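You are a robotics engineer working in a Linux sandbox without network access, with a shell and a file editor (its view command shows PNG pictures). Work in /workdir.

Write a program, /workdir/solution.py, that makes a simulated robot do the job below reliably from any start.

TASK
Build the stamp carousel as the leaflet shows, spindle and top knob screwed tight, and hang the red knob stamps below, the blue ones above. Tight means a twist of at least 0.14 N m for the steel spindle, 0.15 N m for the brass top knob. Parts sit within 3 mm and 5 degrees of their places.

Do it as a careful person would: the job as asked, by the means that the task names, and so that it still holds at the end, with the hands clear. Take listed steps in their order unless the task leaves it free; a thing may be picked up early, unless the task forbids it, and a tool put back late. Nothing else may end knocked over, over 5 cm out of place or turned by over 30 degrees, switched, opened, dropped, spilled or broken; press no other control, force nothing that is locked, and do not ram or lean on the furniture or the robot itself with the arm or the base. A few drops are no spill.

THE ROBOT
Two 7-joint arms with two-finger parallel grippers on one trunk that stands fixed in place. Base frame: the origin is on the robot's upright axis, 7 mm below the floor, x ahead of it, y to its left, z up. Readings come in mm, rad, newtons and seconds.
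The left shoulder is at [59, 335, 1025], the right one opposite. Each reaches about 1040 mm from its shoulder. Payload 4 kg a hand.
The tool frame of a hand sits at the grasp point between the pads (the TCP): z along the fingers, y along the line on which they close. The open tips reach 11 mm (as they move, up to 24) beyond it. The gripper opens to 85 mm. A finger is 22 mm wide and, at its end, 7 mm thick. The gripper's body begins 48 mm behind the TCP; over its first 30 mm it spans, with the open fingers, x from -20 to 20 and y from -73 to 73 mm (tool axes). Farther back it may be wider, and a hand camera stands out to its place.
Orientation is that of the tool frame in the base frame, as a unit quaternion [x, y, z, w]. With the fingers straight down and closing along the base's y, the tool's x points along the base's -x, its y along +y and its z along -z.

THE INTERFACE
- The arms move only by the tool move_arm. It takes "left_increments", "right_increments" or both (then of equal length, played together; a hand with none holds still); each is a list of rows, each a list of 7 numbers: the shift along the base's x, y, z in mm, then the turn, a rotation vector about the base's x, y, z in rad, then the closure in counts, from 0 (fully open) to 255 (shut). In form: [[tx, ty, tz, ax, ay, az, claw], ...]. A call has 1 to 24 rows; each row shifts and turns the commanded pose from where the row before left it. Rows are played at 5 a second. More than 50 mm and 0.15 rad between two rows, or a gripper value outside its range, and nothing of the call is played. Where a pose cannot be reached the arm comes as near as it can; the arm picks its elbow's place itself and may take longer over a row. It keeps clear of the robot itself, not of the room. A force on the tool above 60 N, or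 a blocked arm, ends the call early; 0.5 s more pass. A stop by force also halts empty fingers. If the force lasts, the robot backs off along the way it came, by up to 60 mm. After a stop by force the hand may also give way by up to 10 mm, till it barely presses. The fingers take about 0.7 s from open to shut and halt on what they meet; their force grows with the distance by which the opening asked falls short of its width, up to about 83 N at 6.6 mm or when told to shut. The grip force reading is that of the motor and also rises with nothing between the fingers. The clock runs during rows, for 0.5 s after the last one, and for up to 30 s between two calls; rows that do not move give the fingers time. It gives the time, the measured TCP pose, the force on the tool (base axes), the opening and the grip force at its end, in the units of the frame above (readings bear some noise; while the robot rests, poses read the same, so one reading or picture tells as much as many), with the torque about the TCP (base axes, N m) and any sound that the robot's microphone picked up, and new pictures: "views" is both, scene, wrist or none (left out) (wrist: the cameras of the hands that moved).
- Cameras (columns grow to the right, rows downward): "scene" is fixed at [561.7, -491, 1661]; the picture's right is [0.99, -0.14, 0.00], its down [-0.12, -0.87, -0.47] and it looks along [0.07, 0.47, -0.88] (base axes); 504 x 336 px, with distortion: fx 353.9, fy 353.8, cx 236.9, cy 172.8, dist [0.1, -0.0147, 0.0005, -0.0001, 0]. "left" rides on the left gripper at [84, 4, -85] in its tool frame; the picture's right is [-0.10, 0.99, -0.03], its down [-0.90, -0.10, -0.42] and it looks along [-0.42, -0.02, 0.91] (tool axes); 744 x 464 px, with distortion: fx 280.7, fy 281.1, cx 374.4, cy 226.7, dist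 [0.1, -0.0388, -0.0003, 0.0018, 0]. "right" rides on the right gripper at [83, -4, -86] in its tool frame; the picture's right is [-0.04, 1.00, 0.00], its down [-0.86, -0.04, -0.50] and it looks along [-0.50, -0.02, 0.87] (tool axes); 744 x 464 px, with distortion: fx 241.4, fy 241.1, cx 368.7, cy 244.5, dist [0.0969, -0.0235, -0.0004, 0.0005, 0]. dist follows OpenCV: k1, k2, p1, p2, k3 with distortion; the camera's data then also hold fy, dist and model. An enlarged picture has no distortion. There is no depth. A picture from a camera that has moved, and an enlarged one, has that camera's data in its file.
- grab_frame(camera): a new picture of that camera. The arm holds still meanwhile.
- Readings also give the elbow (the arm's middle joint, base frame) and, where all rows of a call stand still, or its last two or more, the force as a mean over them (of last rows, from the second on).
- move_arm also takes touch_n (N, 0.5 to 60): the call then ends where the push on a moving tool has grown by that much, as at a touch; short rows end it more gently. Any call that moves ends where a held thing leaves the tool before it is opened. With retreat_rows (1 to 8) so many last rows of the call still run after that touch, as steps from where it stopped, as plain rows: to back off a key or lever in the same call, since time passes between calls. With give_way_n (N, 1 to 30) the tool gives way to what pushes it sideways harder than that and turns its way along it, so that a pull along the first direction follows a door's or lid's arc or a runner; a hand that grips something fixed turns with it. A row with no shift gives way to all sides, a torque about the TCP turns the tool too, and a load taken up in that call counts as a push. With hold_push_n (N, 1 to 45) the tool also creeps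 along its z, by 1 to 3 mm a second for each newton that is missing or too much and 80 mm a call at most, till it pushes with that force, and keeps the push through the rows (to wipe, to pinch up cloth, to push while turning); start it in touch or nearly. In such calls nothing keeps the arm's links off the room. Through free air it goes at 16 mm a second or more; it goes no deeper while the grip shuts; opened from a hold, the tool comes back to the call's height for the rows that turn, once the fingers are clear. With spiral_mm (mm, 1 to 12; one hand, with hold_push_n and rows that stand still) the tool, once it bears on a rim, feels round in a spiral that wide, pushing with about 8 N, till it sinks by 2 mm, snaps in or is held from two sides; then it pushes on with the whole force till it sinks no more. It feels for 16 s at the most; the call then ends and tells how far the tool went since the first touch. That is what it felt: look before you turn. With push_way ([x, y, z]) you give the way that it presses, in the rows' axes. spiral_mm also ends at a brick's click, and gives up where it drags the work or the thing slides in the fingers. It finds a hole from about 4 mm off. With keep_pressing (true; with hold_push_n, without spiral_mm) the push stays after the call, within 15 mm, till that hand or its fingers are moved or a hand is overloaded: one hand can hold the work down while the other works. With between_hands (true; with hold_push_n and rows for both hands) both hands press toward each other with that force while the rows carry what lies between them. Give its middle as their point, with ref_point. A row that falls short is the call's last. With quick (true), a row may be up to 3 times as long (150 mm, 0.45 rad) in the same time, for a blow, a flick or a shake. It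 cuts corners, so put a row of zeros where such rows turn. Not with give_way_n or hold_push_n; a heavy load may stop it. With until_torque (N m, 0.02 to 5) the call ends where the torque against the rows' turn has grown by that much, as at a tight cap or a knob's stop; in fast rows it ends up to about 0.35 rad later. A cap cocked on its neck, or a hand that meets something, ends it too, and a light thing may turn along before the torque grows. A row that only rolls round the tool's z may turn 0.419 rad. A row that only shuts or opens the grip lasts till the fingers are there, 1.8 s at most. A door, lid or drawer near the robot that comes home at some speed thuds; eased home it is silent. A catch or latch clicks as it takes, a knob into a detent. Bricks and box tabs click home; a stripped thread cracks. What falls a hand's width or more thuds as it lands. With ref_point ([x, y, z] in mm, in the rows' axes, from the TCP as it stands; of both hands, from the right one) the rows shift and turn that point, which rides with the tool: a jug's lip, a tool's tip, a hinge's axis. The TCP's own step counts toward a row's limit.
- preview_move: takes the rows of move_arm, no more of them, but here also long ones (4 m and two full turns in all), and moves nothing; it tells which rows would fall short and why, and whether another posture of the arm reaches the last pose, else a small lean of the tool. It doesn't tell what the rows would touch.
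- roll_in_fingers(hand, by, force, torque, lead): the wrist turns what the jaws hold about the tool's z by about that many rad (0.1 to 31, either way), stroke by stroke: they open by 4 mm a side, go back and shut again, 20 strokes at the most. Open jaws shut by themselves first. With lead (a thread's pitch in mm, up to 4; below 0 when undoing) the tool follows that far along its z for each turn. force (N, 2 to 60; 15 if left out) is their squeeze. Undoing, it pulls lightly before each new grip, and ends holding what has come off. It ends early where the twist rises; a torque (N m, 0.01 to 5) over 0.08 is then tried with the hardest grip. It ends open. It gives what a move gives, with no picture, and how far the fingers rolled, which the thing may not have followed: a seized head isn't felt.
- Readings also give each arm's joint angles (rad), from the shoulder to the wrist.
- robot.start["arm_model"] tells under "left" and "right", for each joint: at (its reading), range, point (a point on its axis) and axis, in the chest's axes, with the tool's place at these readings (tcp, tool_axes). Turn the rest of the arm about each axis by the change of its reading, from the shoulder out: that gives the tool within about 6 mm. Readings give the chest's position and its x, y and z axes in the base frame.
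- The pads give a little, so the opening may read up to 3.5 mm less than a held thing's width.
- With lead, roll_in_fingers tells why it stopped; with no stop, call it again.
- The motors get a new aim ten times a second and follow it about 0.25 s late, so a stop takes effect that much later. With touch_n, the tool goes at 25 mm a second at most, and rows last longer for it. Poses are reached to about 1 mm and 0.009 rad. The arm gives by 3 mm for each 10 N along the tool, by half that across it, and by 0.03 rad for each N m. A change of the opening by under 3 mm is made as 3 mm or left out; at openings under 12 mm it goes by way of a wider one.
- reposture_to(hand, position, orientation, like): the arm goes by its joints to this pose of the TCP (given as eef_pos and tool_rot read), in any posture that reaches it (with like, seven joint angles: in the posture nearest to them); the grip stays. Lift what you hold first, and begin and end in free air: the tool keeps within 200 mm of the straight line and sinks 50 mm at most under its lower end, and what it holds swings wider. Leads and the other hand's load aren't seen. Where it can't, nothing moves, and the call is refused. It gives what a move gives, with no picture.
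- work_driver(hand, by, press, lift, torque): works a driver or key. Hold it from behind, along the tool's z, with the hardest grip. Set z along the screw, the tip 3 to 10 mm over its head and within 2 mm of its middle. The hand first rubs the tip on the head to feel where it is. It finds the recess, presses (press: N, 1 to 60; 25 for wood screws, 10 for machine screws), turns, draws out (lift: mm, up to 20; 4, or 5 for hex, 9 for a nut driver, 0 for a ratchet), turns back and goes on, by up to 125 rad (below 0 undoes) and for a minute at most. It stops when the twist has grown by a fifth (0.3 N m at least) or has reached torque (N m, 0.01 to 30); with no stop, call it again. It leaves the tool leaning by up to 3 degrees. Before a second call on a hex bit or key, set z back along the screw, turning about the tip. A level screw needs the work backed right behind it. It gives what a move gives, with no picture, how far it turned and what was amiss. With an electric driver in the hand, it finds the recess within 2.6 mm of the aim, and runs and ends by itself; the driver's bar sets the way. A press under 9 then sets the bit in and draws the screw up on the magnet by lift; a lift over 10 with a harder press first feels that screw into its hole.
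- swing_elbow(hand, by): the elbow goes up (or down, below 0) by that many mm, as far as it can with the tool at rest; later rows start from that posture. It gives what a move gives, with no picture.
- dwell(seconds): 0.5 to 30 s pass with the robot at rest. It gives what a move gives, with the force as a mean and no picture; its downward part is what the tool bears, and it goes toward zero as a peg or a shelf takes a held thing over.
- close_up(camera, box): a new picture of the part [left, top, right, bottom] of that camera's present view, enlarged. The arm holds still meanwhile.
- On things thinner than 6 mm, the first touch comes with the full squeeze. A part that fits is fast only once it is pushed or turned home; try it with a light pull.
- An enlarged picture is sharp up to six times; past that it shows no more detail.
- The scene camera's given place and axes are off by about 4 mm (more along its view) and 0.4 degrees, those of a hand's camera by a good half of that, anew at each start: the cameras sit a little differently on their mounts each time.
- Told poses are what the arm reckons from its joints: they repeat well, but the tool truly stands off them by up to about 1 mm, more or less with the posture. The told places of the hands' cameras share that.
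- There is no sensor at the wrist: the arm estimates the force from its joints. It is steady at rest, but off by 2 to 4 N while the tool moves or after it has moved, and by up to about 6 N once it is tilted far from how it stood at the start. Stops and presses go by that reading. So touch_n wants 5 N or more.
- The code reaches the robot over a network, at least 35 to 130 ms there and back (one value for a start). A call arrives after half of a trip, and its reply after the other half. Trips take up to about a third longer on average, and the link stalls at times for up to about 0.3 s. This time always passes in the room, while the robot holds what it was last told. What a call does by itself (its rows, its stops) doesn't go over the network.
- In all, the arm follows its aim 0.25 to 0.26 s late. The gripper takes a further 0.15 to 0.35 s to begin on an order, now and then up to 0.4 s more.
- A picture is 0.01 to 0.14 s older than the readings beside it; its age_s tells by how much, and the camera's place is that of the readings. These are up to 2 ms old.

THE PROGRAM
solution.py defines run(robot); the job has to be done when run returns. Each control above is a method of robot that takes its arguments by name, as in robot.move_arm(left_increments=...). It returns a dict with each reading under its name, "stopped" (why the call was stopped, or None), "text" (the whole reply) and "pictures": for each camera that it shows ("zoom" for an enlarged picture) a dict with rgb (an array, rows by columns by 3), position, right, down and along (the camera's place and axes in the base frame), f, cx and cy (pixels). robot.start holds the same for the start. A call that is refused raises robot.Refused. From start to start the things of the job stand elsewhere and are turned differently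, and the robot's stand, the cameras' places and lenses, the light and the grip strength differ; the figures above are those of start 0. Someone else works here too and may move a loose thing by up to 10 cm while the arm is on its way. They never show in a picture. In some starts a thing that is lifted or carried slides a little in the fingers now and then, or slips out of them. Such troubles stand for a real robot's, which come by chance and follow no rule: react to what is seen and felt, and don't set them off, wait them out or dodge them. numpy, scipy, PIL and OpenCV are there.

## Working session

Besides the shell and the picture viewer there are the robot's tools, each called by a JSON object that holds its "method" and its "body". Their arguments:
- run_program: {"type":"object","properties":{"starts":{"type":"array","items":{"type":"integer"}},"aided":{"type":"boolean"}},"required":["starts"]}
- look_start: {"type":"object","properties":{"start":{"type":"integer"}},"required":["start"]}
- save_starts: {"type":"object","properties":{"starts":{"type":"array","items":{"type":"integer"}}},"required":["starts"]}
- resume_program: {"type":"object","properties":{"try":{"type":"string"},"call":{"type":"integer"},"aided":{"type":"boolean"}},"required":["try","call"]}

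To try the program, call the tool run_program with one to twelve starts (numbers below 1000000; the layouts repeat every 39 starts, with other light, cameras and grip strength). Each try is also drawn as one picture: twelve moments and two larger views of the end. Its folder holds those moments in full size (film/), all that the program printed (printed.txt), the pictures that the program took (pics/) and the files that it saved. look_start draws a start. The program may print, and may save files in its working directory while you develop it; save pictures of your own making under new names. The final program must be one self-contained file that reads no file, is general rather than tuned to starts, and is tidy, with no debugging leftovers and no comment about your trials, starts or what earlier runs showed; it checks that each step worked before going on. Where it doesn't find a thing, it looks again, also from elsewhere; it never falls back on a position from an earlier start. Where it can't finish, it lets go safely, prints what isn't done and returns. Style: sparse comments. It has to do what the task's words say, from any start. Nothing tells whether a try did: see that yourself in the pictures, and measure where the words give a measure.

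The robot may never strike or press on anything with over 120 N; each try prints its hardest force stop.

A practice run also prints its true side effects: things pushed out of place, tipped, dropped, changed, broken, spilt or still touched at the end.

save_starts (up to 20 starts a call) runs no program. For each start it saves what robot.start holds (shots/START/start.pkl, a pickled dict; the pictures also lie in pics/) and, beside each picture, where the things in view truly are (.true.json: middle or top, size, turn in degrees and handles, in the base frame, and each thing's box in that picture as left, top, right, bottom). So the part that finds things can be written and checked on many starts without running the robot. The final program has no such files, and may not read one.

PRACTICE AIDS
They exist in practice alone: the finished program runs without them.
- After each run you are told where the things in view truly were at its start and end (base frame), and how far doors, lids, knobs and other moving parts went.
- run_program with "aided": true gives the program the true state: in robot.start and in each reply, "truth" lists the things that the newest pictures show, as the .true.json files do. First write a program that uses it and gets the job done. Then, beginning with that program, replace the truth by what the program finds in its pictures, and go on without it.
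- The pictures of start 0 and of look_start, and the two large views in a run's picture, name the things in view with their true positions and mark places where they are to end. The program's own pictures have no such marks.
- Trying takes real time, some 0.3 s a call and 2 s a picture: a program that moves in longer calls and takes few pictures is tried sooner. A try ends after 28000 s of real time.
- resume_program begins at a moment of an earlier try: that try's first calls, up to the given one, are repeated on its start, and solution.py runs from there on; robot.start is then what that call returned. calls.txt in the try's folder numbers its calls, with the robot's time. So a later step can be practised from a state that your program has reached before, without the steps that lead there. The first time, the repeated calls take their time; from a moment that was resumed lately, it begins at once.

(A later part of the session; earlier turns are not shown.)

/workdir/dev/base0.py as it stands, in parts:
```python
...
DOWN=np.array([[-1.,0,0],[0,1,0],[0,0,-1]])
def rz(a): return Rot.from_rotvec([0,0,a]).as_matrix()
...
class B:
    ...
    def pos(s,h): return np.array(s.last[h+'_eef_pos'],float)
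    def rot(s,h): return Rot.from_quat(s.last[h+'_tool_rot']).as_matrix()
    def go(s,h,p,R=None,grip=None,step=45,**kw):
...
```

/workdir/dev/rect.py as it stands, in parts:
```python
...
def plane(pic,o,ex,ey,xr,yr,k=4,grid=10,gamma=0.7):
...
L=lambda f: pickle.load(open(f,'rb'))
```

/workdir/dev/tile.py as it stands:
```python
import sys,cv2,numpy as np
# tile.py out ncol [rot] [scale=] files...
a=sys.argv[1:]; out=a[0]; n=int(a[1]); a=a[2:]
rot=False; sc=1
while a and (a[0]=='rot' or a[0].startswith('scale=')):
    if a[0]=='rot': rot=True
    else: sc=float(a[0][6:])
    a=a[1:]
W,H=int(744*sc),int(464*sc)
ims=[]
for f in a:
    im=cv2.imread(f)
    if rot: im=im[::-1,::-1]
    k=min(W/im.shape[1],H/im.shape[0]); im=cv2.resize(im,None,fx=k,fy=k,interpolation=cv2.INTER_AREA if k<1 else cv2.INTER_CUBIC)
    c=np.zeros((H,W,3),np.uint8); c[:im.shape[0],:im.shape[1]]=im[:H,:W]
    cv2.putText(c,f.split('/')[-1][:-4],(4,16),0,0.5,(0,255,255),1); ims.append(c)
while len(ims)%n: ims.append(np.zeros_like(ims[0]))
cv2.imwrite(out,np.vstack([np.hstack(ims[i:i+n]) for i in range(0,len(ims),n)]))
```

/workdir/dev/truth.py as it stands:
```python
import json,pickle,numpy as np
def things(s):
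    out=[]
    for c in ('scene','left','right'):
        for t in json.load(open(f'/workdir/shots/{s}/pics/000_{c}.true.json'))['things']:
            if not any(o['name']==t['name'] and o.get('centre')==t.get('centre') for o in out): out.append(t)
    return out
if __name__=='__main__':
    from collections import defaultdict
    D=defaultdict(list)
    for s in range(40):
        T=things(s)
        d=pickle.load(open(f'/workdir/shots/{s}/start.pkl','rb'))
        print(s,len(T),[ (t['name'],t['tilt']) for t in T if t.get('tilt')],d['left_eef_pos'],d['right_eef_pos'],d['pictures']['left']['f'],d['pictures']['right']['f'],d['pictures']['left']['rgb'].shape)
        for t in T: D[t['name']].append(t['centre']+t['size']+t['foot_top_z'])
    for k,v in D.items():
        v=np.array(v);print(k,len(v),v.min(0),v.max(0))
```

```bash
cd /workdir; grep -E '^grip|weight' runs/005_start1/printed.txt; cd runs/005_start1/pics;  python3 /workdir/dev/tile.py /workdir/my/a.png 4 rot scale=0.62 $(ls *zoom.png)
```

```text
grip 185 25.1 16.7 [-0.74, 0.87, 1.66]
knob weight [ 1.72  0.78 -2.65]
grip 117 46.5 0.0 [0.66, 0.41, -0.38]
grip 220 15.2 18.3 [1.19, 0.33, 0.3]
brass weight [-1.04 -0.07  0.6 ]
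grip 151 35.3 0.1 [-0.71, 1.59, 0.12]
grip 200 24.5 44.8 [-0.47, 0.06, 1.35]
sw weight [ 0.2 -0.8 -0.2]
grip 131 41.2 0.1 [0.71, 1.04, 1.77]
grip 200 24.5 43.7 [0.16, 0.7, 2.08]
lw weight [ 0.62 -0.43 -3.33]
grip 131 41.9 0.0 [-0.14, 1.85, -0.04]
grip 234 9.6 40.7 [-0.26, 0.87, 1.19]
spin weight [ 0.46  0.25 -1.59]
grip 165 30.4 0.1 [0.18, 0.59, 0.67]
grip 208 22.3 51.2 [0.27, 0.74, 1.27]
blue weight [-0.74  0.47 -0.64]
grip 140 38.1 0.1 [-1.15, 1.08, 0.22]
grip 200 22.3 25.4 [0.28, 1.42, 0.57]
red weight [-0.54  0.56 -1.08]
grip 131 41.2 0.1 [-0.45, 0.62, 1.83]
```

View /workdir/my/a.png

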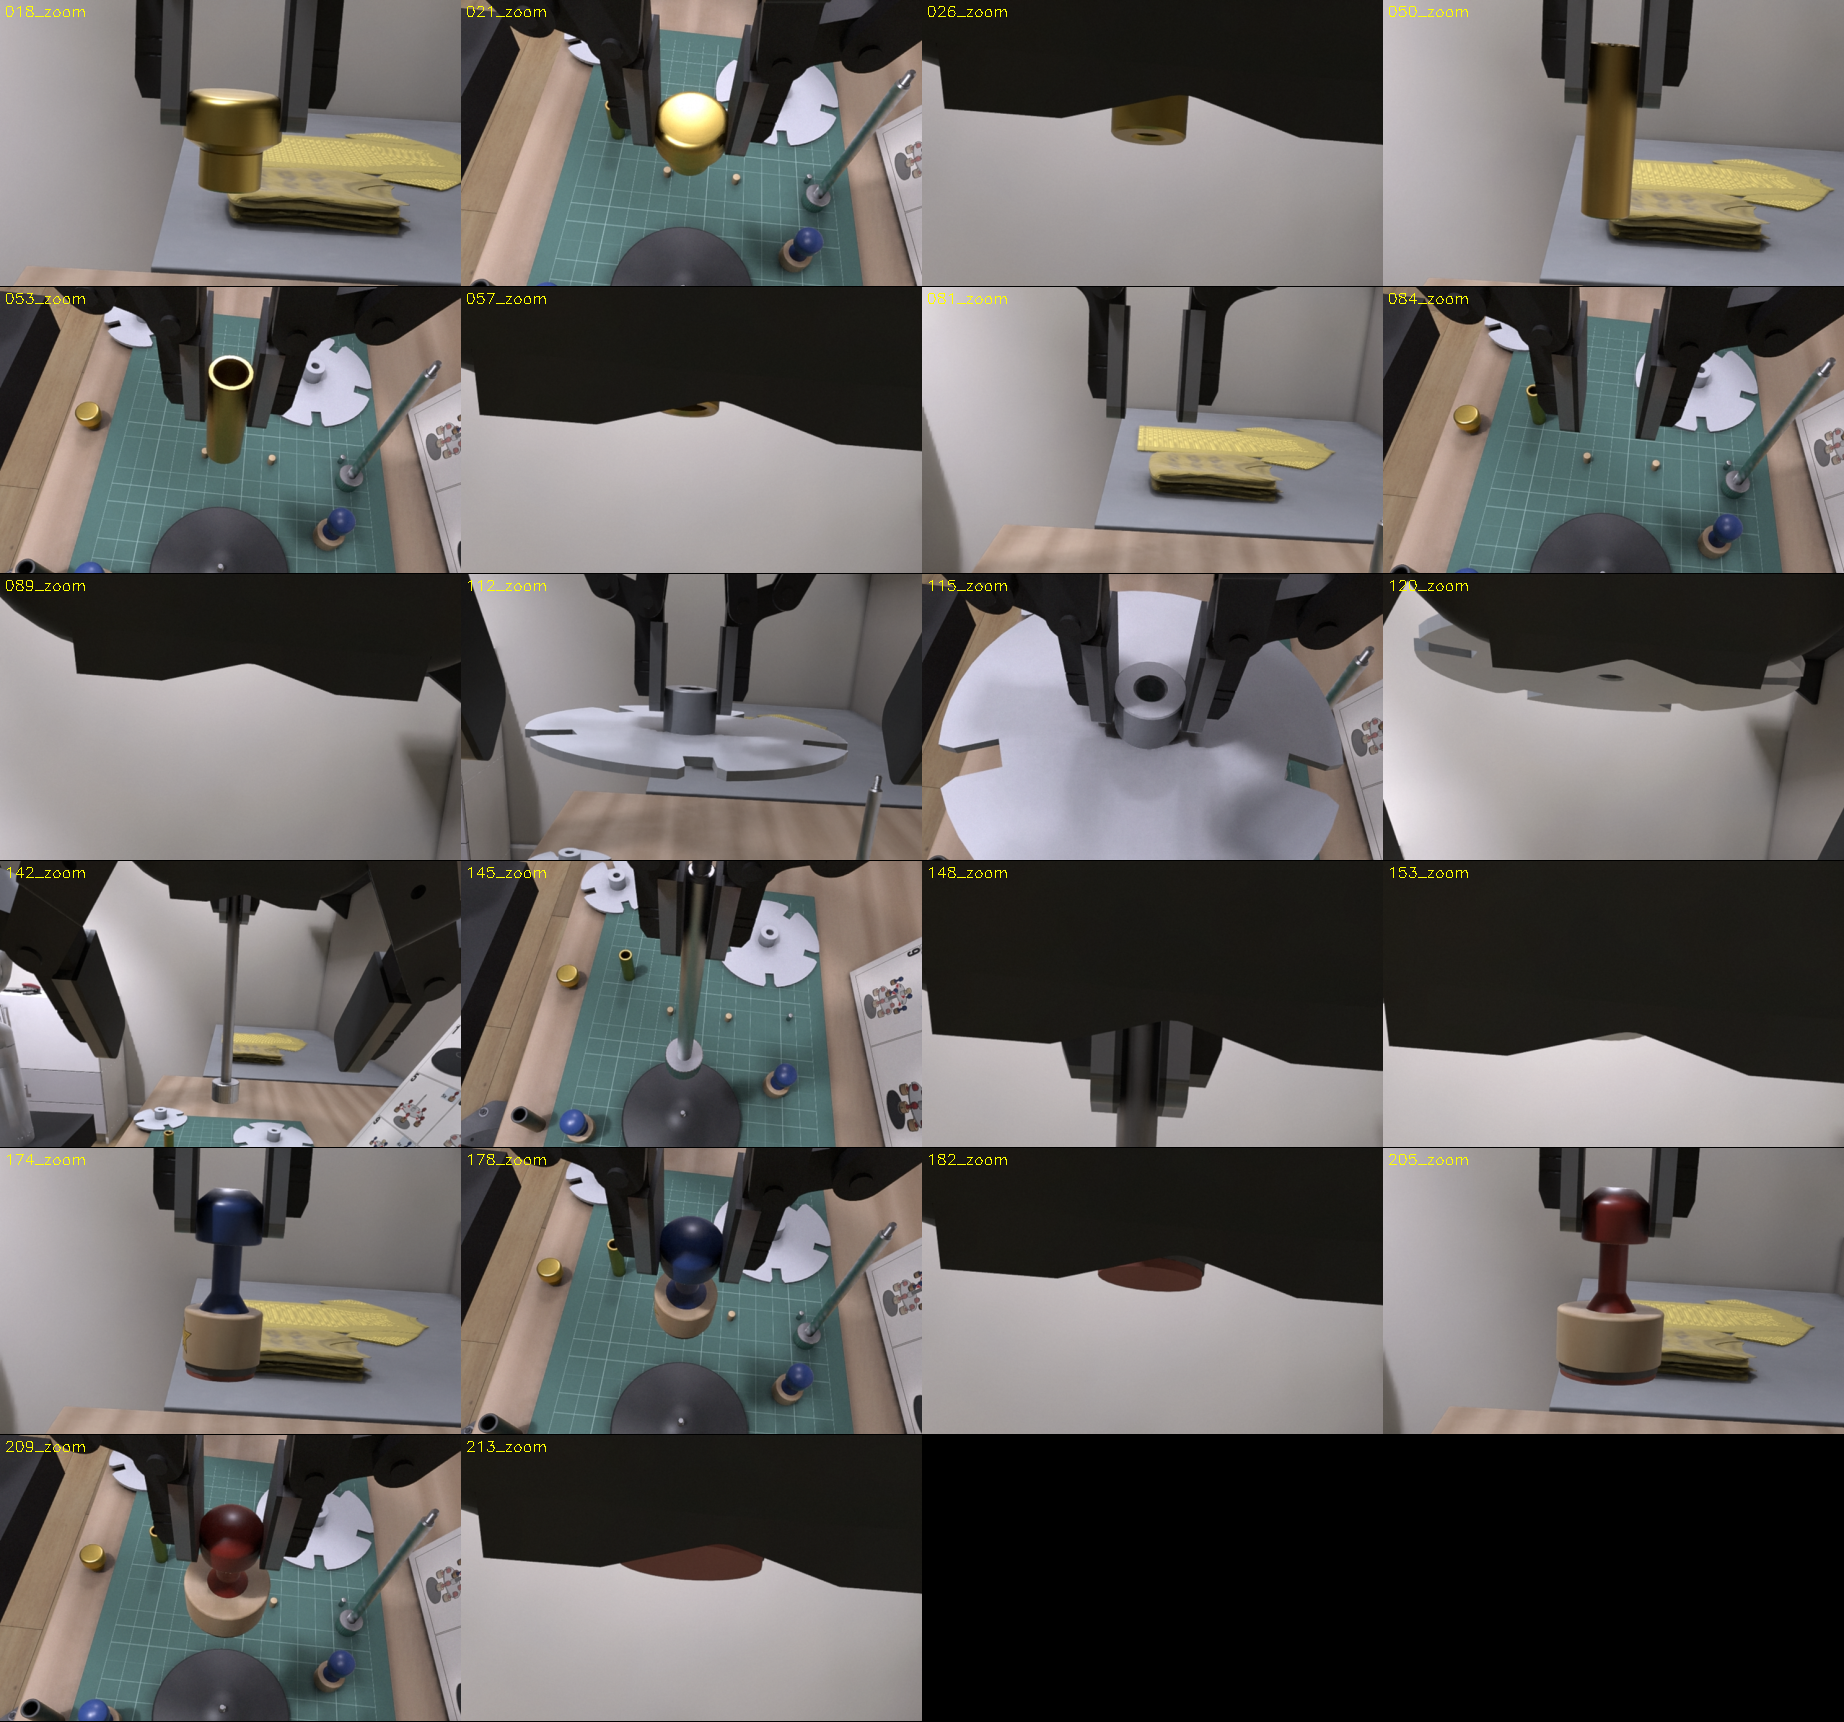

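```bash
cd /workdir; grep -n -A12 -B4 '^grip 200 24.5 44.8' runs/005_start1/printed.txt | cut -c1-220; python3 - <<'E'
import sys; sys.path.insert(0,'dev')
from rect import *
D='runs/005_start1/'
ims=[]
for n,zc,hw in (('knob',985,20),('brass',992,14),('blue',990,20),('red',990,24)):
    p=L(D+n+'_sidez.pkl')
    ims.append(plane(p,[440,110,zc],[1,0,0],[0,0,1],(-hw,hw),(-36,40),k=11,grid=5,gamma=.8))
cv2.imwrite('my/a.png',np.hstack(ims))
E
```

```text
42-go left [ 358  269 1020] -> [ 358.   268.8 1019.7] None 66.2 [-0.955, 0.145, -1.267, 1.901, 0.147, 1.192, 1.215]
43-go left [ 315  422 1020] -> [ 313.3  422.2 1020.3] None 67.9 [-1.379, -0.052, -0.951, 1.976, -0.052, 1.203, 2.014]
44-go left [315 422 792] -> [316.3 421.5 792.4] None 69.7 [-0.744, 0.522, -0.529, 2.386, 0.726, 0.394, 1.155]
45-go left [315 422 792] -> [314.6 423.  791.2] None 70.5 [-0.745, 0.522, -0.52, 2.393, 0.74, 0.384, 1.159]
46:grip 200 24.5 44.8 [-0.47, 0.06, 1.35]
47-go left [315 422 812] -> [314.8 421.5 812. ] stopped in row 3 (left hand): the held thing left the tool; the commanded pose is now the measured one 75.8 [-0.838, 0.473, -0.63, 2.37, 0.637, 0.463, 1.243]
48-sw weight [ 0.2 -0.8 -0.2]
49-go left [ 315.   422.  1011.5] -> [ 315.2  421.9 1011.9] None 78.5 [-1.386, -0.035, -0.983, 1.995, -0.031, 1.168, 1.983]
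50-go left [ 440.   110.  1011.5] -> [ 439.8  110.5 1012.6] None 81.6 [-0.086, 0.503, -0.948, 1.527, 0.414, 1.326, 0.663]
51-4.25 times; it has an f, cx and cy of its own
52-{'position': array([ 436.5, -151.2, 1025.7]), 'right': array([-0.9976,  0.0231, -0.0657]), 'down': array([-0.0518,  0.3843,  0.9218]), 'along': array([ 0.0465,  0.9229, -0.3822]), 'f': 1134.8, 'cx': 349.7, 'cy': -49.0
53-2.13 times; it has an f, cx and cy of its own
54-{'position': array([ 440.2,   31.8, 1096.9]), 'right': array([-0.9947, -0.0827, -0.0601]), 'down': array([-0.1014,  0.8688,  0.4846]), 'along': array([ 0.0122,  0.4881, -0.8726]), 'f': 602.5, 'cx': 371.9, 'cy': 170.4,
55-go left [ 440.  110. 1113.] -> [ 439.8  109.7 1112.5] None 86.3 [-0.068, 0.454, -0.99, 1.26, 0.375, 1.618, 0.724]
56-4.31 times; it has an f, cx and cy of its own
57-{'position': array([ 436.5, -151.3, 1025.7]), 'right': array([-0.9976,  0.0232, -0.0656]), 'down': array([-0.0517,  0.3843,  0.9218]), 'along': array([ 0.0466,  0.9229, -0.3822]), 'f': 1151.0, 'cx': 378.6, 'cy': -490.
58-go left [ 315.   422.  1031.5] -> [ 314.9  421.6 1031.8] None 89.9 [-1.089, -0.065, -0.675, 1.955, -0.049, 1.23, 2.0]
```

View /workdir/my/a.png

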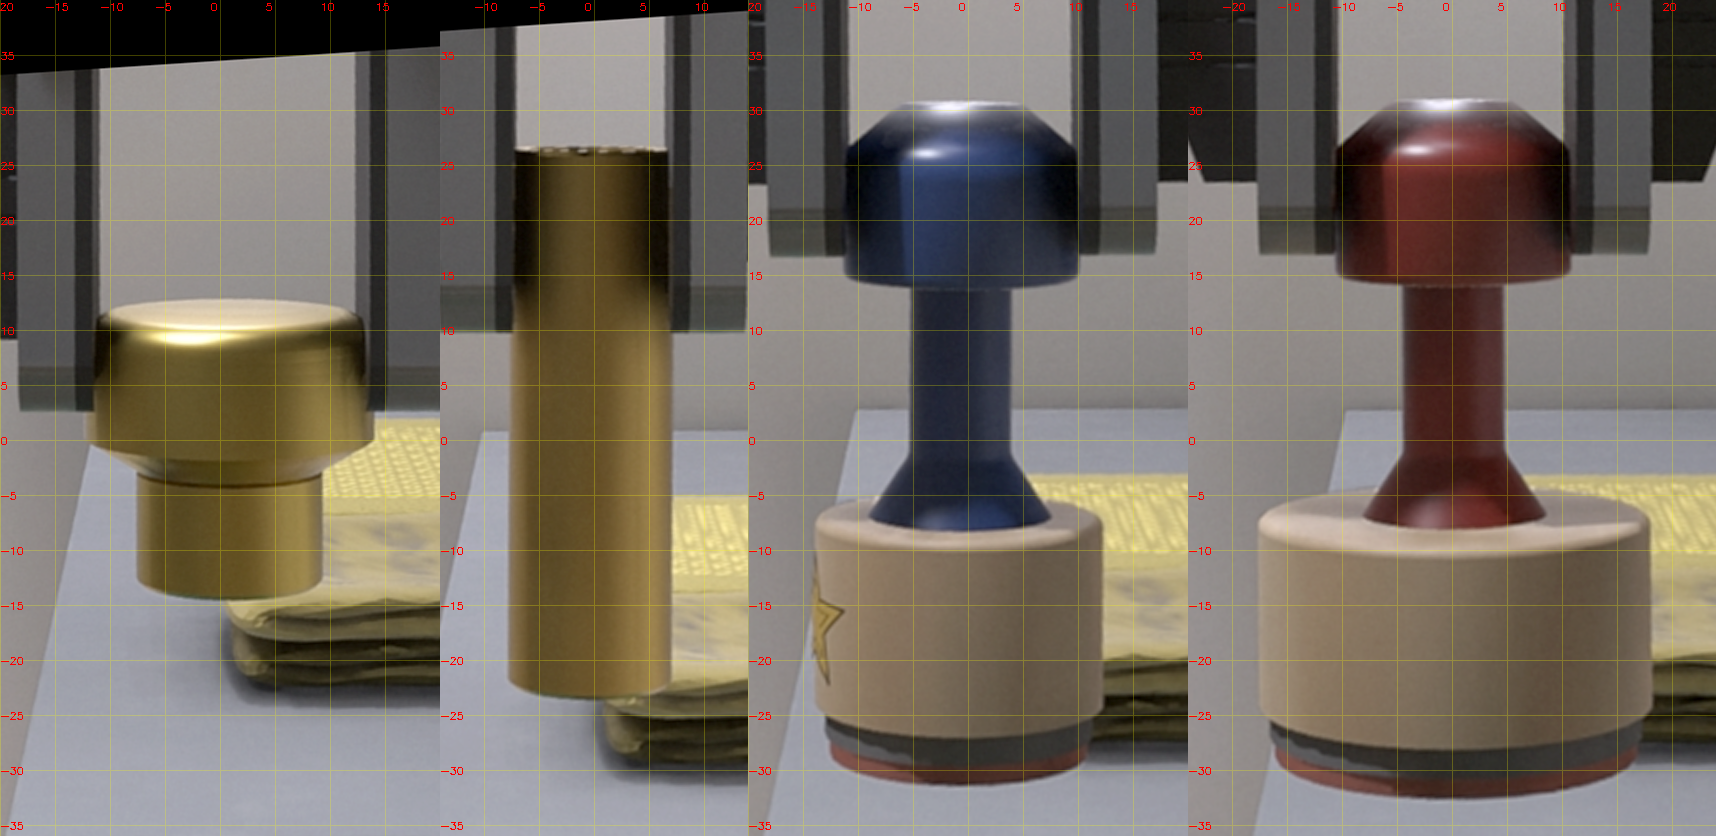

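```bash
cd /workdir; cat dev/base0.py > solution.py; cat >> solution.py <<'E'
def run(robot):
    b=B(robot)
    def brief(tag):
        r=b.last
        print(tag,{k:v for k,v in r.items() if not k.startswith(('right','chest')) and k not in('text','truth','pictures','left_elbow')})
    def tr(name):
        r=robot.grab_frame(camera='left')
        o=[t for t in r['truth'] if t['name'] in (name,'iron carousel foot')]; print('   TRUE',o); return [t for t in o if t['name']==name][0]
    def grip(h,g):
        b.grip[h]=g; b.last=robot.move_arm(**{h+'_increments':[[0,0,0,0,0,0,g]]})
        print('grip',g,b.last[h+'_grip_width'],b.last[h+'_gripper_force'])
    def rows(r,**kw):
        b.last=robot.move_arm(left_increments=[[*x,b.grip['left']] for x in r],**kw)
    b.go('right',[440,-250,1080],rz(np.pi/2)@DOWN)
    R=rz(np.pi/2)@DOWN
    b.go('left',[570,210,1020],R,grip=165)
    b.go('left',[570,210,919],R)
    grip('left',255)
    b.go('left',[570,210,1000],R,step=15)
    b.go('left',[445,102,1000],R,step=25)
    b.go('left',[445,102,960],R,step=25)
    t=tr('steel spindle')
    e=2*(np.array(t['centre'])-b.pos('left'))
    b.go('left',[445-e[0]*.7,102-e[1]*.7,958])
    tr('steel spindle')
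    rows([[0,0,-1,0,0,0]]*16,touch_n=6); brief('touch')
    tr('steel spindle')
    rows([[0,0,0,0,0,0]]*4,hold_push_n=8,spiral_mm=4); brief('spiral')
    tr('steel spindle')
    for i in range(2):
        rows([[0,0,0,0,0,-0.14]]*8,hold_push_n=6); brief('turn')
        tr('steel spindle')
    for i in range(4):
        b.last=robot.roll_in_fingers(hand='left',by=15,force=20,torque=0.2,lead=1.0); brief('roll')
        tr('steel spindle')
E
```

```text
(no output)
```

{"method": "run_program", "body": {"starts": [1], "aided": true}}

```text
start 1: the program ran to its end; ended at 224 s after 26 calls; force stops 0; side effects: the hand isn't clear of cr spindle; picture: runs/006_start1/film.png
truly, at the start (base frame, mm): iron carousel foot middle [445.0, 102.0, 773.0], turned -91.0 degrees; brass spacer tube middle [358.0, 269.0, 780.0], turned -125.0 degrees; large slotted wheel middle [536.0, 349.0, 767.0], turned -158.0 degrees; red knob stamp middle [367.0, -136.0, 786.0], turned -104.0 degrees; red knob stamp middle [374.0, -201.0, 786.0], turned -86.0 degrees; red knob stamp middle [499.0, -130.0, 786.0], turned -54.0 degrees; red knob stamp middle [488.0, -193.0, 786.0], turned 2.0 degrees; red knob stamp middle [501.0, -40.0, 786.0], turned -124.0 degrees; black spacer tube middle [296.0, 82.0, 778.0], turned 77.0 degrees; small slotted wheel middle [315.0, 422.0, 767.0], turned 28.0 degrees; blue knob stamp middle [545.0, 146.0, 786.0], turned -148.0 degrees; blue knob stamp middle [345.0, 80.0, 786.0], turned -75.0 degrees; blue knob stamp middle [555.0, -162.0, 786.0], turned 106.0 degrees; blue knob stamp middle [580.0, -99.0, 786.0], turned -61.0 degrees; steel spindle middle [570.0, 210.0, 846.0], turned 153.0 degrees; brass top knob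 middle [287.0, 256.0, 760.0], turned 103.0 degrees
truly, at the end (base frame, mm): iron carousel foot middle [446.0, 102.0, 773.0], turned -89.0 degrees; brass spacer tube middle [358.0, 269.0, 780.0], turned -125.0 degrees; large slotted wheel middle [536.0, 349.0, 767.0], turned -158.0 degrees; red knob stamp middle [367.0, -136.0, 786.0], turned -104.0 degrees; red knob stamp middle [373.0, -202.0, 786.0], turned -86.0 degrees; red knob stamp middle [499.0, -130.0, 786.0], turned -54.0 degrees; red knob stamp middle [487.0, -193.0, 786.0], turned 2.0 degrees; red knob stamp middle [501.0, -40.0, 786.0], turned -124.0 degrees; black spacer tube middle [296.0, 82.0, 778.0], turned 77.0 degrees; small slotted wheel middle [315.0, 422.0, 767.0], turned 28.0 degrees; blue knob stamp middle [545.0, 145.0, 786.0], turned -148.0 degrees; blue knob stamp middle [345.0, 80.0, 786.0], turned -75.0 degrees; blue knob stamp middle [555.0, -162.0, 786.0], turned 106.0 degrees; blue knob stamp middle [580.0, -99.0, 786.0], turned -61.0 degrees; steel spindle middle [446.0, 102.0, 869.0], turned 170.0 degrees; brass top knob middle [287.0, 256.0, 760.0], turned 103.0 degrees
': 'iron carousel foot', 'centre': [444.0, 103.0, 773.0], 'size': [125.0, 125.0, 34.0], 'yaw': -87.0, 'tilt': 0, 'foot_top_z': [756.0, 790.0]}, {'name': 'steel spindle', 'centre': [444.0, 103.0, 872.0], 'size': [25.0, 25.0, 181.0], 'yaw': -115.0, 'tilt': 0, 'foot_top_z': [782.0, 963.0]}]
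roll {'stopped': None, 'time_s': 170.9, 'left_eef_pos': [443.9, 102.6, 945.0], 'left_tool_rot': [0.557, 0.831, 0.006, 0.009], 'left_ft_force': [-0.2, 1.7, 1.0], 'left_mean force': [-0.35, 2.13, 0.99], 'left_torque': [-0.18, -0.15, -0.07], 'left_grip_width': 15.2, 'left_gripper_force': 0.0, 'left_joint angles': [-0.188, 0.787, -1.309, 1.655, 0.805, 1.319, 3.063], 'fingers rolled': 13.788, 'strokes': 5}
   TRUE [{'name': 'iron carousel foot', 'centre': [444.0, 103.0, 773.0], 'size': [125.0, 125.0, 34.0], 'yaw': -87.0, 'tilt': 0, 'foot_top_z': [756.0, 790.0]}, {'name': 'steel spindle', 'centre': [444.0, 103.0, 870.0], 'size': [25.0, 25.0, 181.0], 'yaw': 174.0, 'tilt': 0, 'foot_top_z': [780.0, 961.0]}]
roll {'stopped': 'the twist at the wrist rose to the torque asked for', 'time_s': 211.7, 'left_eef_pos': [444.7, 103.2, 944.3], 'left_tool_rot': [0.291, 0.957, -0.001, 0.01], 'left_ft_force': [1.1, 0.3, 0.9], 'left_mean force': [1.0, 0.19, 0.86], 'left_torque': [-0.22, 0.13, -0.03], 'left_grip_width': 15.2, 'left_gripper_force': 0.0, 'left_joint angles': [-0.166, 0.714, -1.189, 1.656, 0.705, 1.244, 2.56], 'fingers rolled': 5.585, 'strokes': 4}
   TRUE [{'name': 'iron carousel foot', 'centre': [446.0, 102.0, 773.0], 'size': [125.0, 125.0, 34.0], 'yaw': -89.0, 'tilt': 0, 'foot_top_z': [756.0, 790.0]}, {'name': 'steel spindle', 'centre': [446.0, 102.0, 869.0], 'size': [25.0, 25.0, 181.0], 'yaw': 170.0, 'tilt': 0, 'foot_top_z': [779.0, 960.0]}]
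roll {'stopped': 'the twist at the wrist rose to the torque asked for', 'time_s': 223.7, 'left_eef_pos': [444.9, 103.4, 944.4], 'left_tool_rot': [0.389, 0.921, -0.002, 0.007], 'left_ft_force': [0.2, 0.3, 1.8], 'left_mean force': [0.16, 0.29, 1.82], 'left_torque': [-0.11, 0.14, 0.04], 'left_grip_width': 15.2, 'left_gripper_force': 0.2, 'left_joint angles': [-0.182, 0.747, -1.237, 1.651, 0.74, 1.274, 2.742], 'fingers rolled': 0.035, 'strokes': 2}
   TRUE [{'name': 'iron carousel foot', 'centre': [446.0, 102.0, 773.0], 'size': [125.0, 125.0, 34.0], 'yaw': -89.0, 'tilt': 0, 'foot_top_z': [756.0, 790.0]}, {'name': 'steel spindle', 'centre': [446.0, 102.0, 869.0], 'size': [25.0, 25.0, 181.0], 'yaw': 170.0, 'tilt': 0, 'foot_top_z': [779.0, 960.0]}]
```

```bash
cd /workdir; sed -e "s/'size': \[[^]]*\], //g; s/'name': //g; s/left_//g" runs/006_start1/printed.txt | cut -c1-520 | head -32
```

```text
go right [ 440 -250 1080] -> [ 442.5 -219.6 1082.4] None 2.9 [-0.419, 1.042, -2.079, 1.484, 1.019, 2.049, 3.063]
go left [ 570  210 1020] -> [ 570.5  210.3 1020.1] None 5.9 [-0.269, 0.759, -1.086, 1.189, 0.656, 1.548, 0.871]
go left [570 210 919] -> [569.6 210.3 919. ] None 7.2 [-0.286, 0.843, -1.019, 1.393, 0.717, 1.3, 0.81]
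grip 255 9.6 64.7
go left [ 570  210 1000] -> [ 569.8  209.4 1000.1] None 10.4 [-0.279, 0.764, -1.07, 1.246, 0.656, 1.482, 0.86]
go left [ 445  102 1000] -> [ 445.4  102.4 1000.2] None 12.4 [-0.126, 0.613, -1.117, 1.518, 0.557, 1.367, 0.532]
go left [445 102 960] -> [445.1 101.9 959.2] None 13.4 [-0.122, 0.653, -1.084, 1.602, 0.593, 1.257, 0.508]
   TRUE [{'iron carousel foot', 'centre': [445.0, 102.0, 773.0], 'yaw': -91.0, 'tilt': 0, 'foot_top_z': [756.0, 790.0]}, {'steel spindle', 'centre': [445.0, 101.0, 887.0], 'yaw': 153.0, 'tilt': 0, 'foot_top_z': [796.0, 978.0]}]
go left [445.1 103.3 958. ] -> [445.  103.1 958.4] None 14.3 [-0.124, 0.651, -1.084, 1.607, 0.593, 1.253, 0.508]
   TRUE [{'iron carousel foot', 'centre': [445.0, 102.0, 773.0], 'yaw': -91.0, 'tilt': 0, 'foot_top_z': [756.0, 790.0]}, {'steel spindle', 'centre': [445.0, 102.0, 886.0], 'yaw': 153.0, 'tilt': 0, 'foot_top_z': [795.0, 977.0]}]
touch {'stopped': "stopped in row 14 (left hand): the force on the tool changed by as much as was asked; the commanded pose now lies on the row's line, as far along as the tool got", 'time_s': 17.9, 'eef_pos': [445.0, 102.9, 947.6], 'tool_rot': [-0.705, 0.71, 0.001, -0.002], 'ft_force': [0.5, 0.5, 2.0], 'torque': [-0.05, -0.02, -0.05], 'grip_width': 9.6, 'gripper_force': 64.5, 'joint angles': [-0.122, 0.668, -1.086, 1.627, 0.616, 1.23, 0.489], "left joints allow a turn about the tool's z of": [3.142, -5.236], 'stop
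   TRUE [{'iron carousel foot', 'centre': [445.0, 102.0, 773.0], 'yaw': -91.0, 'tilt': 0, 'foot_top_z': [756.0, 790.0]}, {'steel spindle', 'centre': [445.0, 102.0, 875.0], 'yaw': 153.0, 'tilt': 0, 'foot_top_z': [784.0, 966.0]}]
spiral {'stopped': None, 'time_s': 35.3, 'eef_pos': [445.3, 102.7, 947.8], 'tool_rot': [-0.705, 0.71, 0.0, 0.003], 'ft_force': [4.3, 6.5, 7.2], 'mean force': [-0.15, 1.74, 7.4], 'torque': [-0.19, -0.02, -0.12], 'grip_width': 9.6, 'gripper_force': 64.9, 'joint angles': [-0.105, 0.651, -1.052, 1.63, 0.6, 1.216, 0.501], "left joints allow a turn about the tool's z of": [3.142, -5.061], 'the left tool went since the first touch': [0.2, -0.1, 0.2]}
   TRUE [{'iron carousel foot', 'centre': [446.0, 103.0, 773.0], 'yaw': -88.0, 'tilt': 0, 'foot_top_z': [756.0, 790.0]}, {'steel spindle', 'centre': [446.0, 102.0, 875.0], 'yaw': 153.0, 'tilt': 0, 'foot_top_z': [784.0, 966.0]}]
turn {'stopped': None, 'time_s': 37.7, 'eef_pos': [444.4, 101.9, 948.0], 'tool_rot': [-0.228, 0.974, 0.002, 0.003], 'ft_force': [3.4, 4.0, 2.7], 'torque': [0.12, -0.21, -0.18], 'grip_width': 9.6, 'gripper_force': 64.5, 'joint angles': [-0.176, 0.789, -1.299, 1.627, 0.785, 1.344, 1.44], "left joints allow a turn about the tool's z of": [1.92, -6.283]}
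   TRUE [{'iron carousel foot', 'centre': [445.0, 103.0, 773.0], 'yaw': -88.0, 'tilt': 0, 'foot_top_z': [755.0, 791.0]}, {'steel spindle', 'centre': [444.0, 102.0, 875.0], 'yaw': 89.0, 'tilt': 1, 'foot_top_z': [784.0, 966.0]}]
turn {'stopped': None, 'time_s': 40.1, 'eef_pos': [444.6, 101.8, 947.6], 'tool_rot': [0.325, 0.946, 0.003, 0.0], 'ft_force': [5.5, 4.0, 2.7], 'torque': [-0.18, -0.27, -0.15], 'grip_width': 9.6, 'gripper_force': 63.9, 'joint angles': [-0.202, 0.944, -1.513, 1.625, 0.949, 1.497, 2.424], "left joints allow a turn about the tool's z of": [0.873, -6.283]}
   TRUE [{'iron carousel foot', 'centre': [445.0, 103.0, 773.0], 'yaw': -87.0, 'tilt': 0, 'foot_top_z': [756.0, 790.0]}, {'steel spindle', 'centre': [444.0, 102.0, 875.0], 'yaw': 25.0, 'tilt': 0, 'foot_top_z': [784.0, 966.0]}]
roll {'stopped': None, 'time_s': 109.7, 'eef_pos': [443.9, 103.1, 945.9], 'tool_rot': [-0.023, 1.0, 0.002, 0.009], 'ft_force': [-0.5, 1.4, 1.2], 'mean force': [-0.57, 1.5, 1.29], 'torque': [-0.15, -0.05, -0.08], 'grip_width': 15.2, 'gripper_force': 0.0, 'joint angles': [-0.056, 0.593, -0.942, 1.651, 0.532, 1.159, 2.075], 'fingers rolled': 14.992, 'strokes': 6}
   TRUE [{'iron carousel foot', 'centre': [444.0, 103.0, 773.0], 'yaw': -87.0, 'tilt': 0, 'foot_top_z': [756.0, 790.0]}, {'steel spindle', 'centre': [444.0, 103.0, 872.0], 'yaw': -115.0, 'tilt': 0, 'foot_top_z': [782.0, 963.0]}]
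roll {'stopped': None, 'time_s': 170.9, 'eef_pos': [443.9, 102.6, 945.0], 'tool_rot': [0.557, 0.831, 0.006, 0.009], 'ft_force': [-0.2, 1.7, 1.0], 'mean force': [-0.35, 2.13, 0.99], 'torque': [-0.18, -0.15, -0.07], 'grip_width': 15.2, 'gripper_force': 0.0, 'joint angles': [-0.188, 0.787, -1.309, 1.655, 0.805, 1.319, 3.063], 'fingers rolled': 13.788, 'strokes': 5}
   TRUE [{'iron carousel foot', 'centre': [444.0, 103.0, 773.0], 'yaw': -87.0, 'tilt': 0, 'foot_top_z': [756.0, 790.0]}, {'steel spindle', 'centre': [444.0, 103.0, 870.0], 'yaw': 174.0, 'tilt': 0, 'foot_top_z': [780.0, 961.0]}]
roll {'stopped': 'the twist at the wrist rose to the torque asked for', 'time_s': 211.7, 'eef_pos': [444.7, 103.2, 944.3], 'tool_rot': [0.291, 0.957, -0.001, 0.01], 'ft_force': [1.1, 0.3, 0.9], 'mean force': [1.0, 0.19, 0.86], 'torque': [-0.22, 0.13, -0.03], 'grip_width': 15.2, 'gripper_force': 0.0, 'joint angles': [-0.166, 0.714, -1.189, 1.656, 0.705, 1.244, 2.56], 'fingers rolled': 5.585, 'strokes': 4}
   TRUE [{'iron carousel foot', 'centre': [446.0, 102.0, 773.0], 'yaw': -89.0, 'tilt': 0, 'foot_top_z': [756.0, 790.0]}, {'steel spindle', 'centre': [446.0, 102.0, 869.0], 'yaw': 170.0, 'tilt': 0, 'foot_top_z': [779.0, 960.0]}]
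roll {'stopped': 'the twist at the wrist rose to the torque asked for', 'time_s': 223.7, 'eef_pos': [444.9, 103.4, 944.4], 'tool_rot': [0.389, 0.921, -0.002, 0.007], 'ft_force': [0.2, 0.3, 1.8], 'mean force': [0.16, 0.29, 1.82], 'torque': [-0.11, 0.14, 0.04], 'grip_width': 15.2, 'gripper_force': 0.2, 'joint angles': [-0.182, 0.747, -1.237, 1.651, 0.74, 1.274, 2.742], 'fingers rolled': 0.035, 'strokes': 2}
   TRUE [{'iron carousel foot', 'centre': [446.0, 102.0, 773.0], 'yaw': -89.0, 'tilt': 0, 'foot_top_z': [756.0, 790.0]}, {'steel spindle', 'centre': [446.0, 102.0, 869.0], 'yaw': 170.0, 'tilt': 0, 'foot_top_z': [779.0, 960.0]}]
```

```bash
cd /workdir; cat dev/base0.py > solution.py; cat >> solution.py <<'E'
def run(robot):
    b=B(robot)
    def brief(tag):
        r=b.last
        print(tag,{k.replace('left_',''):v for k,v in r.items() if not k.startswith(('right','chest')) and k not in('text','truth','pictures','left_elbow','left_joint angles','arm_model')})
    def tr():
        o=[(t['name'][:5],t['centre'],t['yaw'],t['tilt']) for t in b.last['truth'] if t['name'] in ('steel spindle','iron carousel foot')]; return o
    def grip(h,g):
        b.grip[h]=g; b.last=robot.move_arm(**{h+'_increments':[[0,0,0,0,0,0,g]]})
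        print('grip',g,b.last[h+'_grip_width'],b.last[h+'_gripper_force'])
    def rows(r,**kw):
        b.last=robot.move_arm(left_increments=[[*x,b.grip['left']] for x in r],**kw)
    def yaw(): R=b.rot('left'); return round(np.degrees(np.arctan2(R[1,0],R[0,0])),1)
    robot.grab_frame(camera='left')
    grip('left',190)
    b.go('left',[445.5,102.3,944],rz(np.pi)@DOWN)
    for i in range(8):
        rows([[0,0,0,0,0,-0.03]]); print('free',yaw(),b.last['left_torque'],b.last['left_ft_force'])
    grip('left',255)
    for i in range(10):
        rows([[0,0,0,0,0,-0.03]]); print('held',yaw(),b.last['left_torque'],b.last['left_ft_force'],tr(),b.last.get('sound'))
    brief('x')
    grip('left',190)
    for tq in (0.3,0.45,0.7):
        b.last=robot.roll_in_fingers(hand='left',by=0.6,force=30,torque=tq,lead=1.0); brief('roll %g'%tq); print(tr())
    b.last=robot.dwell(seconds=.5); print(b.last['left_mean force'])
    grip('left',255)
    rows([[0,0,3,0,0,0]]*5)
    b.last=robot.dwell(seconds=.5); print(b.last['left_mean force'],tr())
    rows([[0,0,-3,0,0,0]]*5)
    grip('left',190)
E
```

```text
(no output)
```

{"method": "resume_program", "body": {"try": "006_start1", "call": 26, "aided": true}}

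```text
start 1: the program ran to its end; ended at 301 s after 32 calls; force stops 0; side effects: the hand isn't clear of cr spindle; picture: runs/007_start1/film.png
truly, at the start (base frame, mm): iron carousel foot middle [445.0, 102.0, 773.0], turned -91.0 degrees; brass spacer tube middle [358.0, 269.0, 780.0], turned -125.0 degrees; large slotted wheel middle [536.0, 349.0, 767.0], turned -158.0 degrees; red knob stamp middle [367.0, -136.0, 786.0], turned -104.0 degrees; red knob stamp middle [374.0, -201.0, 786.0], turned -86.0 degrees; red knob stamp middle [499.0, -130.0, 786.0], turned -54.0 degrees; red knob stamp middle [488.0, -193.0, 786.0], turned 2.0 degrees; red knob stamp middle [501.0, -40.0, 786.0], turned -124.0 degrees; black spacer tube middle [296.0, 82.0, 778.0], turned 77.0 degrees; small slotted wheel middle [315.0, 422.0, 767.0], turned 28.0 degrees; blue knob stamp middle [545.0, 146.0, 786.0], turned -148.0 degrees; blue knob stamp middle [345.0, 80.0, 786.0], turned -75.0 degrees; blue knob stamp middle [555.0, -162.0, 786.0], turned 106.0 degrees; blue knob stamp middle [580.0, -99.0, 786.0], turned -61.0 degrees; steel spindle middle [570.0, 210.0, 846.0], turned 153.0 degrees; brass top knob middle [287.0, 256.0, 760.0], turned 103.0 degrees
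truly, at the end (base frame, mm): iron carousel foot middle [430.0, 92.0, 773.0], turned -143.0 degrees; brass spacer tube middle [358.0, 269.0, 780.0], turned -125.0 degrees; large slotted wheel middle [536.0, 349.0, 767.0], turned -158.0 degrees; red knob stamp middle [366.0, -136.0, 786.0], turned -104.0 degrees; red knob stamp middle [373.0, -201.0, 786.0], turned -86.0 degrees; red knob stamp middle [498.0, -130.0, 786.0], turned -54.0 degrees; red knob stamp middle [487.0, -193.0, 786.0], turned 2.0 degrees; red knob stamp middle [500.0, -40.0, 786.0], turned -124.0 degrees; black spacer tube middle [296.0, 82.0, 778.0], turned 77.0 degrees; small slotted wheel middle [315.0, 422.0, 767.0], turned 28.0 degrees; blue knob stamp middle [544.0, 145.0, 786.0], turned -148.0 degrees; blue knob stamp middle [345.0, 80.0, 786.0], turned -75.0 degrees; blue knob stamp middle [555.0, -162.0, 786.0], turned 106.0 degrees; blue knob stamp middle [579.0, -99.0, 786.0], turned -61.0 degrees; steel spindle middle [430.0, 92.0, 869.0], turned 115.0 degrees; brass top knob middle [287.0, 256.0, 760.0], turned 103.0 degrees
.06] [11.9, 2.0, 8.2] [('iron ', [442.0, 100.0, 778.0], -91.0, 5), ('steel', [434.0, 101.0, 874.0], 168.0, 5)] None
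held 83.3 [-0.48, -0.7, -0.13] [11.7, 2.1, 9.2] [('iron ', [442.0, 100.0, 778.0], -91.0, 5), ('steel', [433.0, 101.0, 874.0], 168.0, 5)] None
held 83.4 [-0.46, -0.9, -0.14] [12.3, 1.7, 10.0] [('iron ', [441.0, 100.0, 778.0], -91.0, 6), ('steel', [432.0, 101.0, 875.0], 168.0, 6)] None
held 82.8 [-0.59, -1.01, -0.06] [12.6, 1.1, 11.7] [('iron ', [441.0, 99.0, 779.0], -92.0, 6), ('steel', [431.0, 100.0, 875.0], 167.0, 6)] None
held 82.2 [-0.39, -1.01, -0.25] [12.3, -0.2, 12.0] [('iron ', [441.0, 99.0, 779.0], -92.0, 6), ('steel', [430.0, 100.0, 875.0], 166.0, 6)] None
held 81.9 [-0.06, 0.02, 0.02] [5.5, 1.6, 9.6] [('iron ', [428.0, 100.0, 776.0], -93.0, 3), ('steel', [423.0, 100.0, 872.0], 166.0, 3)] None
x {'stopped': None, 'time_s': 243.4, 'eef_pos': [419.4, 99.7, 943.1], 'tool_rot': [0.755, 0.655, 0.013, 0.026], 'ft_force': [5.5, 1.6, 9.6], 'torque': [-0.06, 0.02, 0.02], 'grip_width': 9.3, 'gripper_force': 65.0, "left joints allow a turn about the tool's z of": [0.0, -6.283]}
grip 190 22.3 2.0
roll 0.3 {'stopped': 'it turns too hard, or the strokes slip, at about 0.27 N m', 'time_s': 272.4, 'eef_pos': [421.0, 98.0, 943.8], 'tool_rot': [0.132, 0.991, -0.003, 0.028], 'ft_force': [1.8, 1.6, 0.5], 'mean force': [1.81, 1.64, 0.56], 'torque': [-0.27, 0.18, -0.22], 'grip_width': 16.1, 'gripper_force': 0.1, 'fingers rolled': 0.017, 'strokes': 3}
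[('iron ', [428.0, 96.0, 773.0], -110.0, 0), ('steel', [428.0, 96.0, 869.0], 148.0, 0)]
roll 0.45 {'stopped': None, 'time_s': 279.7, 'eef_pos': [423.2, 96.3, 943.9], 'tool_rot': [0.419, 0.908, 0.005, 0.026], 'ft_force': [1.2, 1.1, -0.8], 'mean force': [0.96, 0.13, -1.08], 'torque': [-0.26, 0.01, -0.15], 'grip_width': 15.2, 'gripper_force': 0.1, 'fingers rolled': 0.593, 'strokes': 1}
[('iron ', [429.0, 91.0, 773.0], -122.0, 0), ('steel', [429.0, 91.0, 869.0], 136.0, 0)]
roll 0.7 {'stopped': None, 'time_s': 293.2, 'eef_pos': [420.1, 92.7, 944.1], 'tool_rot': [0.334, 0.942, 0.006, 0.032], 'ft_force': [0.1, -0.2, 0.4], 'mean force': [0.17, -0.54, 0.17], 'torque': [0.04, -0.09, -0.03], 'grip_width': 15.2, 'gripper_force': 0.0, 'fingers rolled': 0.593, 'strokes': 1}
[('iron ', [426.0, 88.0, 773.0], -142.0, 0), ('steel', [426.0, 88.0, 869.0], 116.0, 0)]
[0.01, -0.18, 0.44]
grip 255 9.6 65.0
[0.83, 1.54, -13.57] [('iron ', [429.0, 91.0, 788.0], -142.0, 1), ('steel', [427.0, 89.0, 884.0], 116.0, 1)]
grip 190 22.0 0.2
```

```bash
cd /workdir; cut -c1-260 runs/007_start1/printed.txt | head -18
```

```text
grip 190 21.1 0.1
go left [445.5 102.3 944. ] -> [443.2 102.3 943.4] None 227.4 [-0.084, 1.405, -2.086, 1.656, 1.344, 2.046, 3.065]
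free 88.4 [-0.17, -0.01, -0.08] [-0.3, 0.7, 2.0]
free 87.9 [-0.03, 0.04, -0.12] [-0.1, 1.3, 1.6]
free 87.6 [0.01, 0.12, -0.08] [2.7, 1.3, 0.9]
free 87.2 [-0.05, -0.2, -0.08] [5.2, 1.9, 3.2]
free 86.9 [-0.22, -0.14, -0.08] [5.8, 2.6, 4.0]
free 86.6 [-0.31, -0.16, -0.22] [5.7, 2.2, 5.2]
free 86.3 [-0.21, -0.3, -0.18] [5.7, 2.0, 4.8]
free 86.0 [-0.21, -0.24, -0.14] [6.3, 1.7, 5.0]
grip 255 9.3 64.3
held 85.4 [-0.25, -0.63, -0.12] [8.7, 1.5, 3.7] [('iron ', [443.0, 102.0, 777.0], -89.0, 4), ('steel', [437.0, 102.0, 873.0], 170.0, 4)] None
held 85.2 [-0.27, -0.57, -0.05] [10.2, 1.6, 5.8] [('iron ', [443.0, 101.0, 777.0], -89.0, 4), ('steel', [436.0, 101.0, 873.0], 169.0, 4)] None
held 84.9 [-0.42, -0.66, -0.03] [11.1, 2.0, 5.3] [('iron ', [443.0, 101.0, 777.0], -90.0, 4), ('steel', [436.0, 101.0, 873.0], 169.0, 4)] None
held 84.2 [-0.32, -0.77, -0.1] [11.2, 2.1, 7.6] [('iron ', [443.0, 100.0, 777.0], -91.0, 4), ('steel', [435.0, 101.0, 874.0], 168.0, 5)] None
held 84.0 [-0.41, -0.96, -0.06] [11.9, 2.0, 8.2] [('iron ', [442.0, 100.0, 778.0], -91.0, 5), ('steel', [434.0, 101.0, 874.0], 168.0, 5)] None
held 83.3 [-0.48, -0.7, -0.13] [11.7, 2.1, 9.2] [('iron ', [442.0, 100.0, 778.0], -91.0, 5), ('steel', [433.0, 101.0, 874.0], 168.0, 5)] None
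held 83.4 [-0.46, -0.9, -0.14] [12.3, 1.7, 10.0] [('iron ', [441.0, 100.0, 778.0], -91.0, 6), ('steel', [432.0, 101.0, 875.0], 168.0, 6)] None
```

```bash
cd /workdir; df -h . | tail -1; python3 - <<'E'
import sys; sys.path.insert(0,'dev')
from rect import *
from truth import things
from collections import defaultdict
S={}
for s in range(39):
    T={t['name']:t for t in things(s)}
    S[s]=(T['large slotted wheel']['size'][0]+T['small slotted wheel']['size'][0]+T['iron carousel foot']['size'][0]+T['steel spindle']['size'][2])/(150+106+127+184)
print(np.round(sorted(S.values()),3))
D=defaultdict(list)
for s in range(39):
    for t in things(s): D[t['name']].append(np.array(t['size'])/S[s])
for k,v in D.items(): print(k,np.round(np.mean(v,0),2))
d=[]
for s in range(39):
    T=things(s); z0=[t for t in T if 'foot' in t['name']][0]['foot_top_z'][0]
    d+=[(round(S[s],2),z0-t['foot_top_z'][0]) for t in T if t['tilt']==0 and z0-t['foot_top_z'][0]>2]
print(np.mean([x[1] for x in d]),sorted(set(d)))
D='runs/003_start1/'
a=plane(L(D+'lwz.pkl'),[536,349,762],[1,0,0],[0,1,0],(-85,85),(-85,85),k=5,gamma=1)
b=plane(L(D+'swz.pkl'),[315,422,762],[1,0,0],[0,1,0],(-65,65),(-85,85),k=5,gamma=1)
c=plane(L(D+'sptopz.pkl'),[570,210,937],[0,1,0],[0,0,1],(-15,15),(-30,10),k=12,grid=5,gamma=1)
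e=plane(L(D+'red.pkl'),[445,102,756],[.716,-.698,0],[0,0,1],(-47,48),(0,40),k=12,grid=5,gamma=.6)
cv2.imwrite('my/a.png',np.vstack([np.hstack([a,b]),np.hstack([c,e])]))
im=L(D+'leafz-90-55.pkl')['rgb'][::-1,::-1,::-1][210:400,130:320]
cv2.imwrite('my/b.png',cv2.resize(im,None,fx=5,fy=5,interpolation=cv2.INTER_CUBIC))
E
```

```text
/dev/vda        252G  1.7G   80G   3% /
[0.959 0.959 0.961 0.961 0.961 0.968 0.968 0.97  0.977 0.977 0.979 0.981
 0.984 0.986 0.989 0.989 0.995 0.996 0.996 1.    1.007 1.007 1.007 1.009
 1.011 1.011 1.012 1.014 1.016 1.023 1.023 1.023 1.023 1.028 1.028 1.035
 1.035 1.037 1.037]
iron carousel foot [127.1  127.1   34.66]
brass spacer tube [15.48 15.48 50.02]
large slotted wheel [149.7  149.95  23.08]
red knob stamp [36.56 36.56 60.6 ]
black spacer tube [15.48 15.48 59.6 ]
small slotted wheel [106.33 106.33  23.08]
blue knob stamp [26.98 26.98 60.6 ]
steel spindle [ 25.03  25.03 183.87]
brass top knob [26.99 26.99 25.03]
green project board [673.98 308.3   20.42]
7.355555555555555 [(0.96, 7.0), (0.97, 7.0), (0.97, 8.0), (0.98, 7.0), (0.98, 8.0), (0.99, 7.0), (0.99, 8.0), (1.0, 7.0), (1.0, 8.0), (1.01, 7.0), (1.01, 8.0), (1.02, 8.0), (1.03, 8.0)]
```

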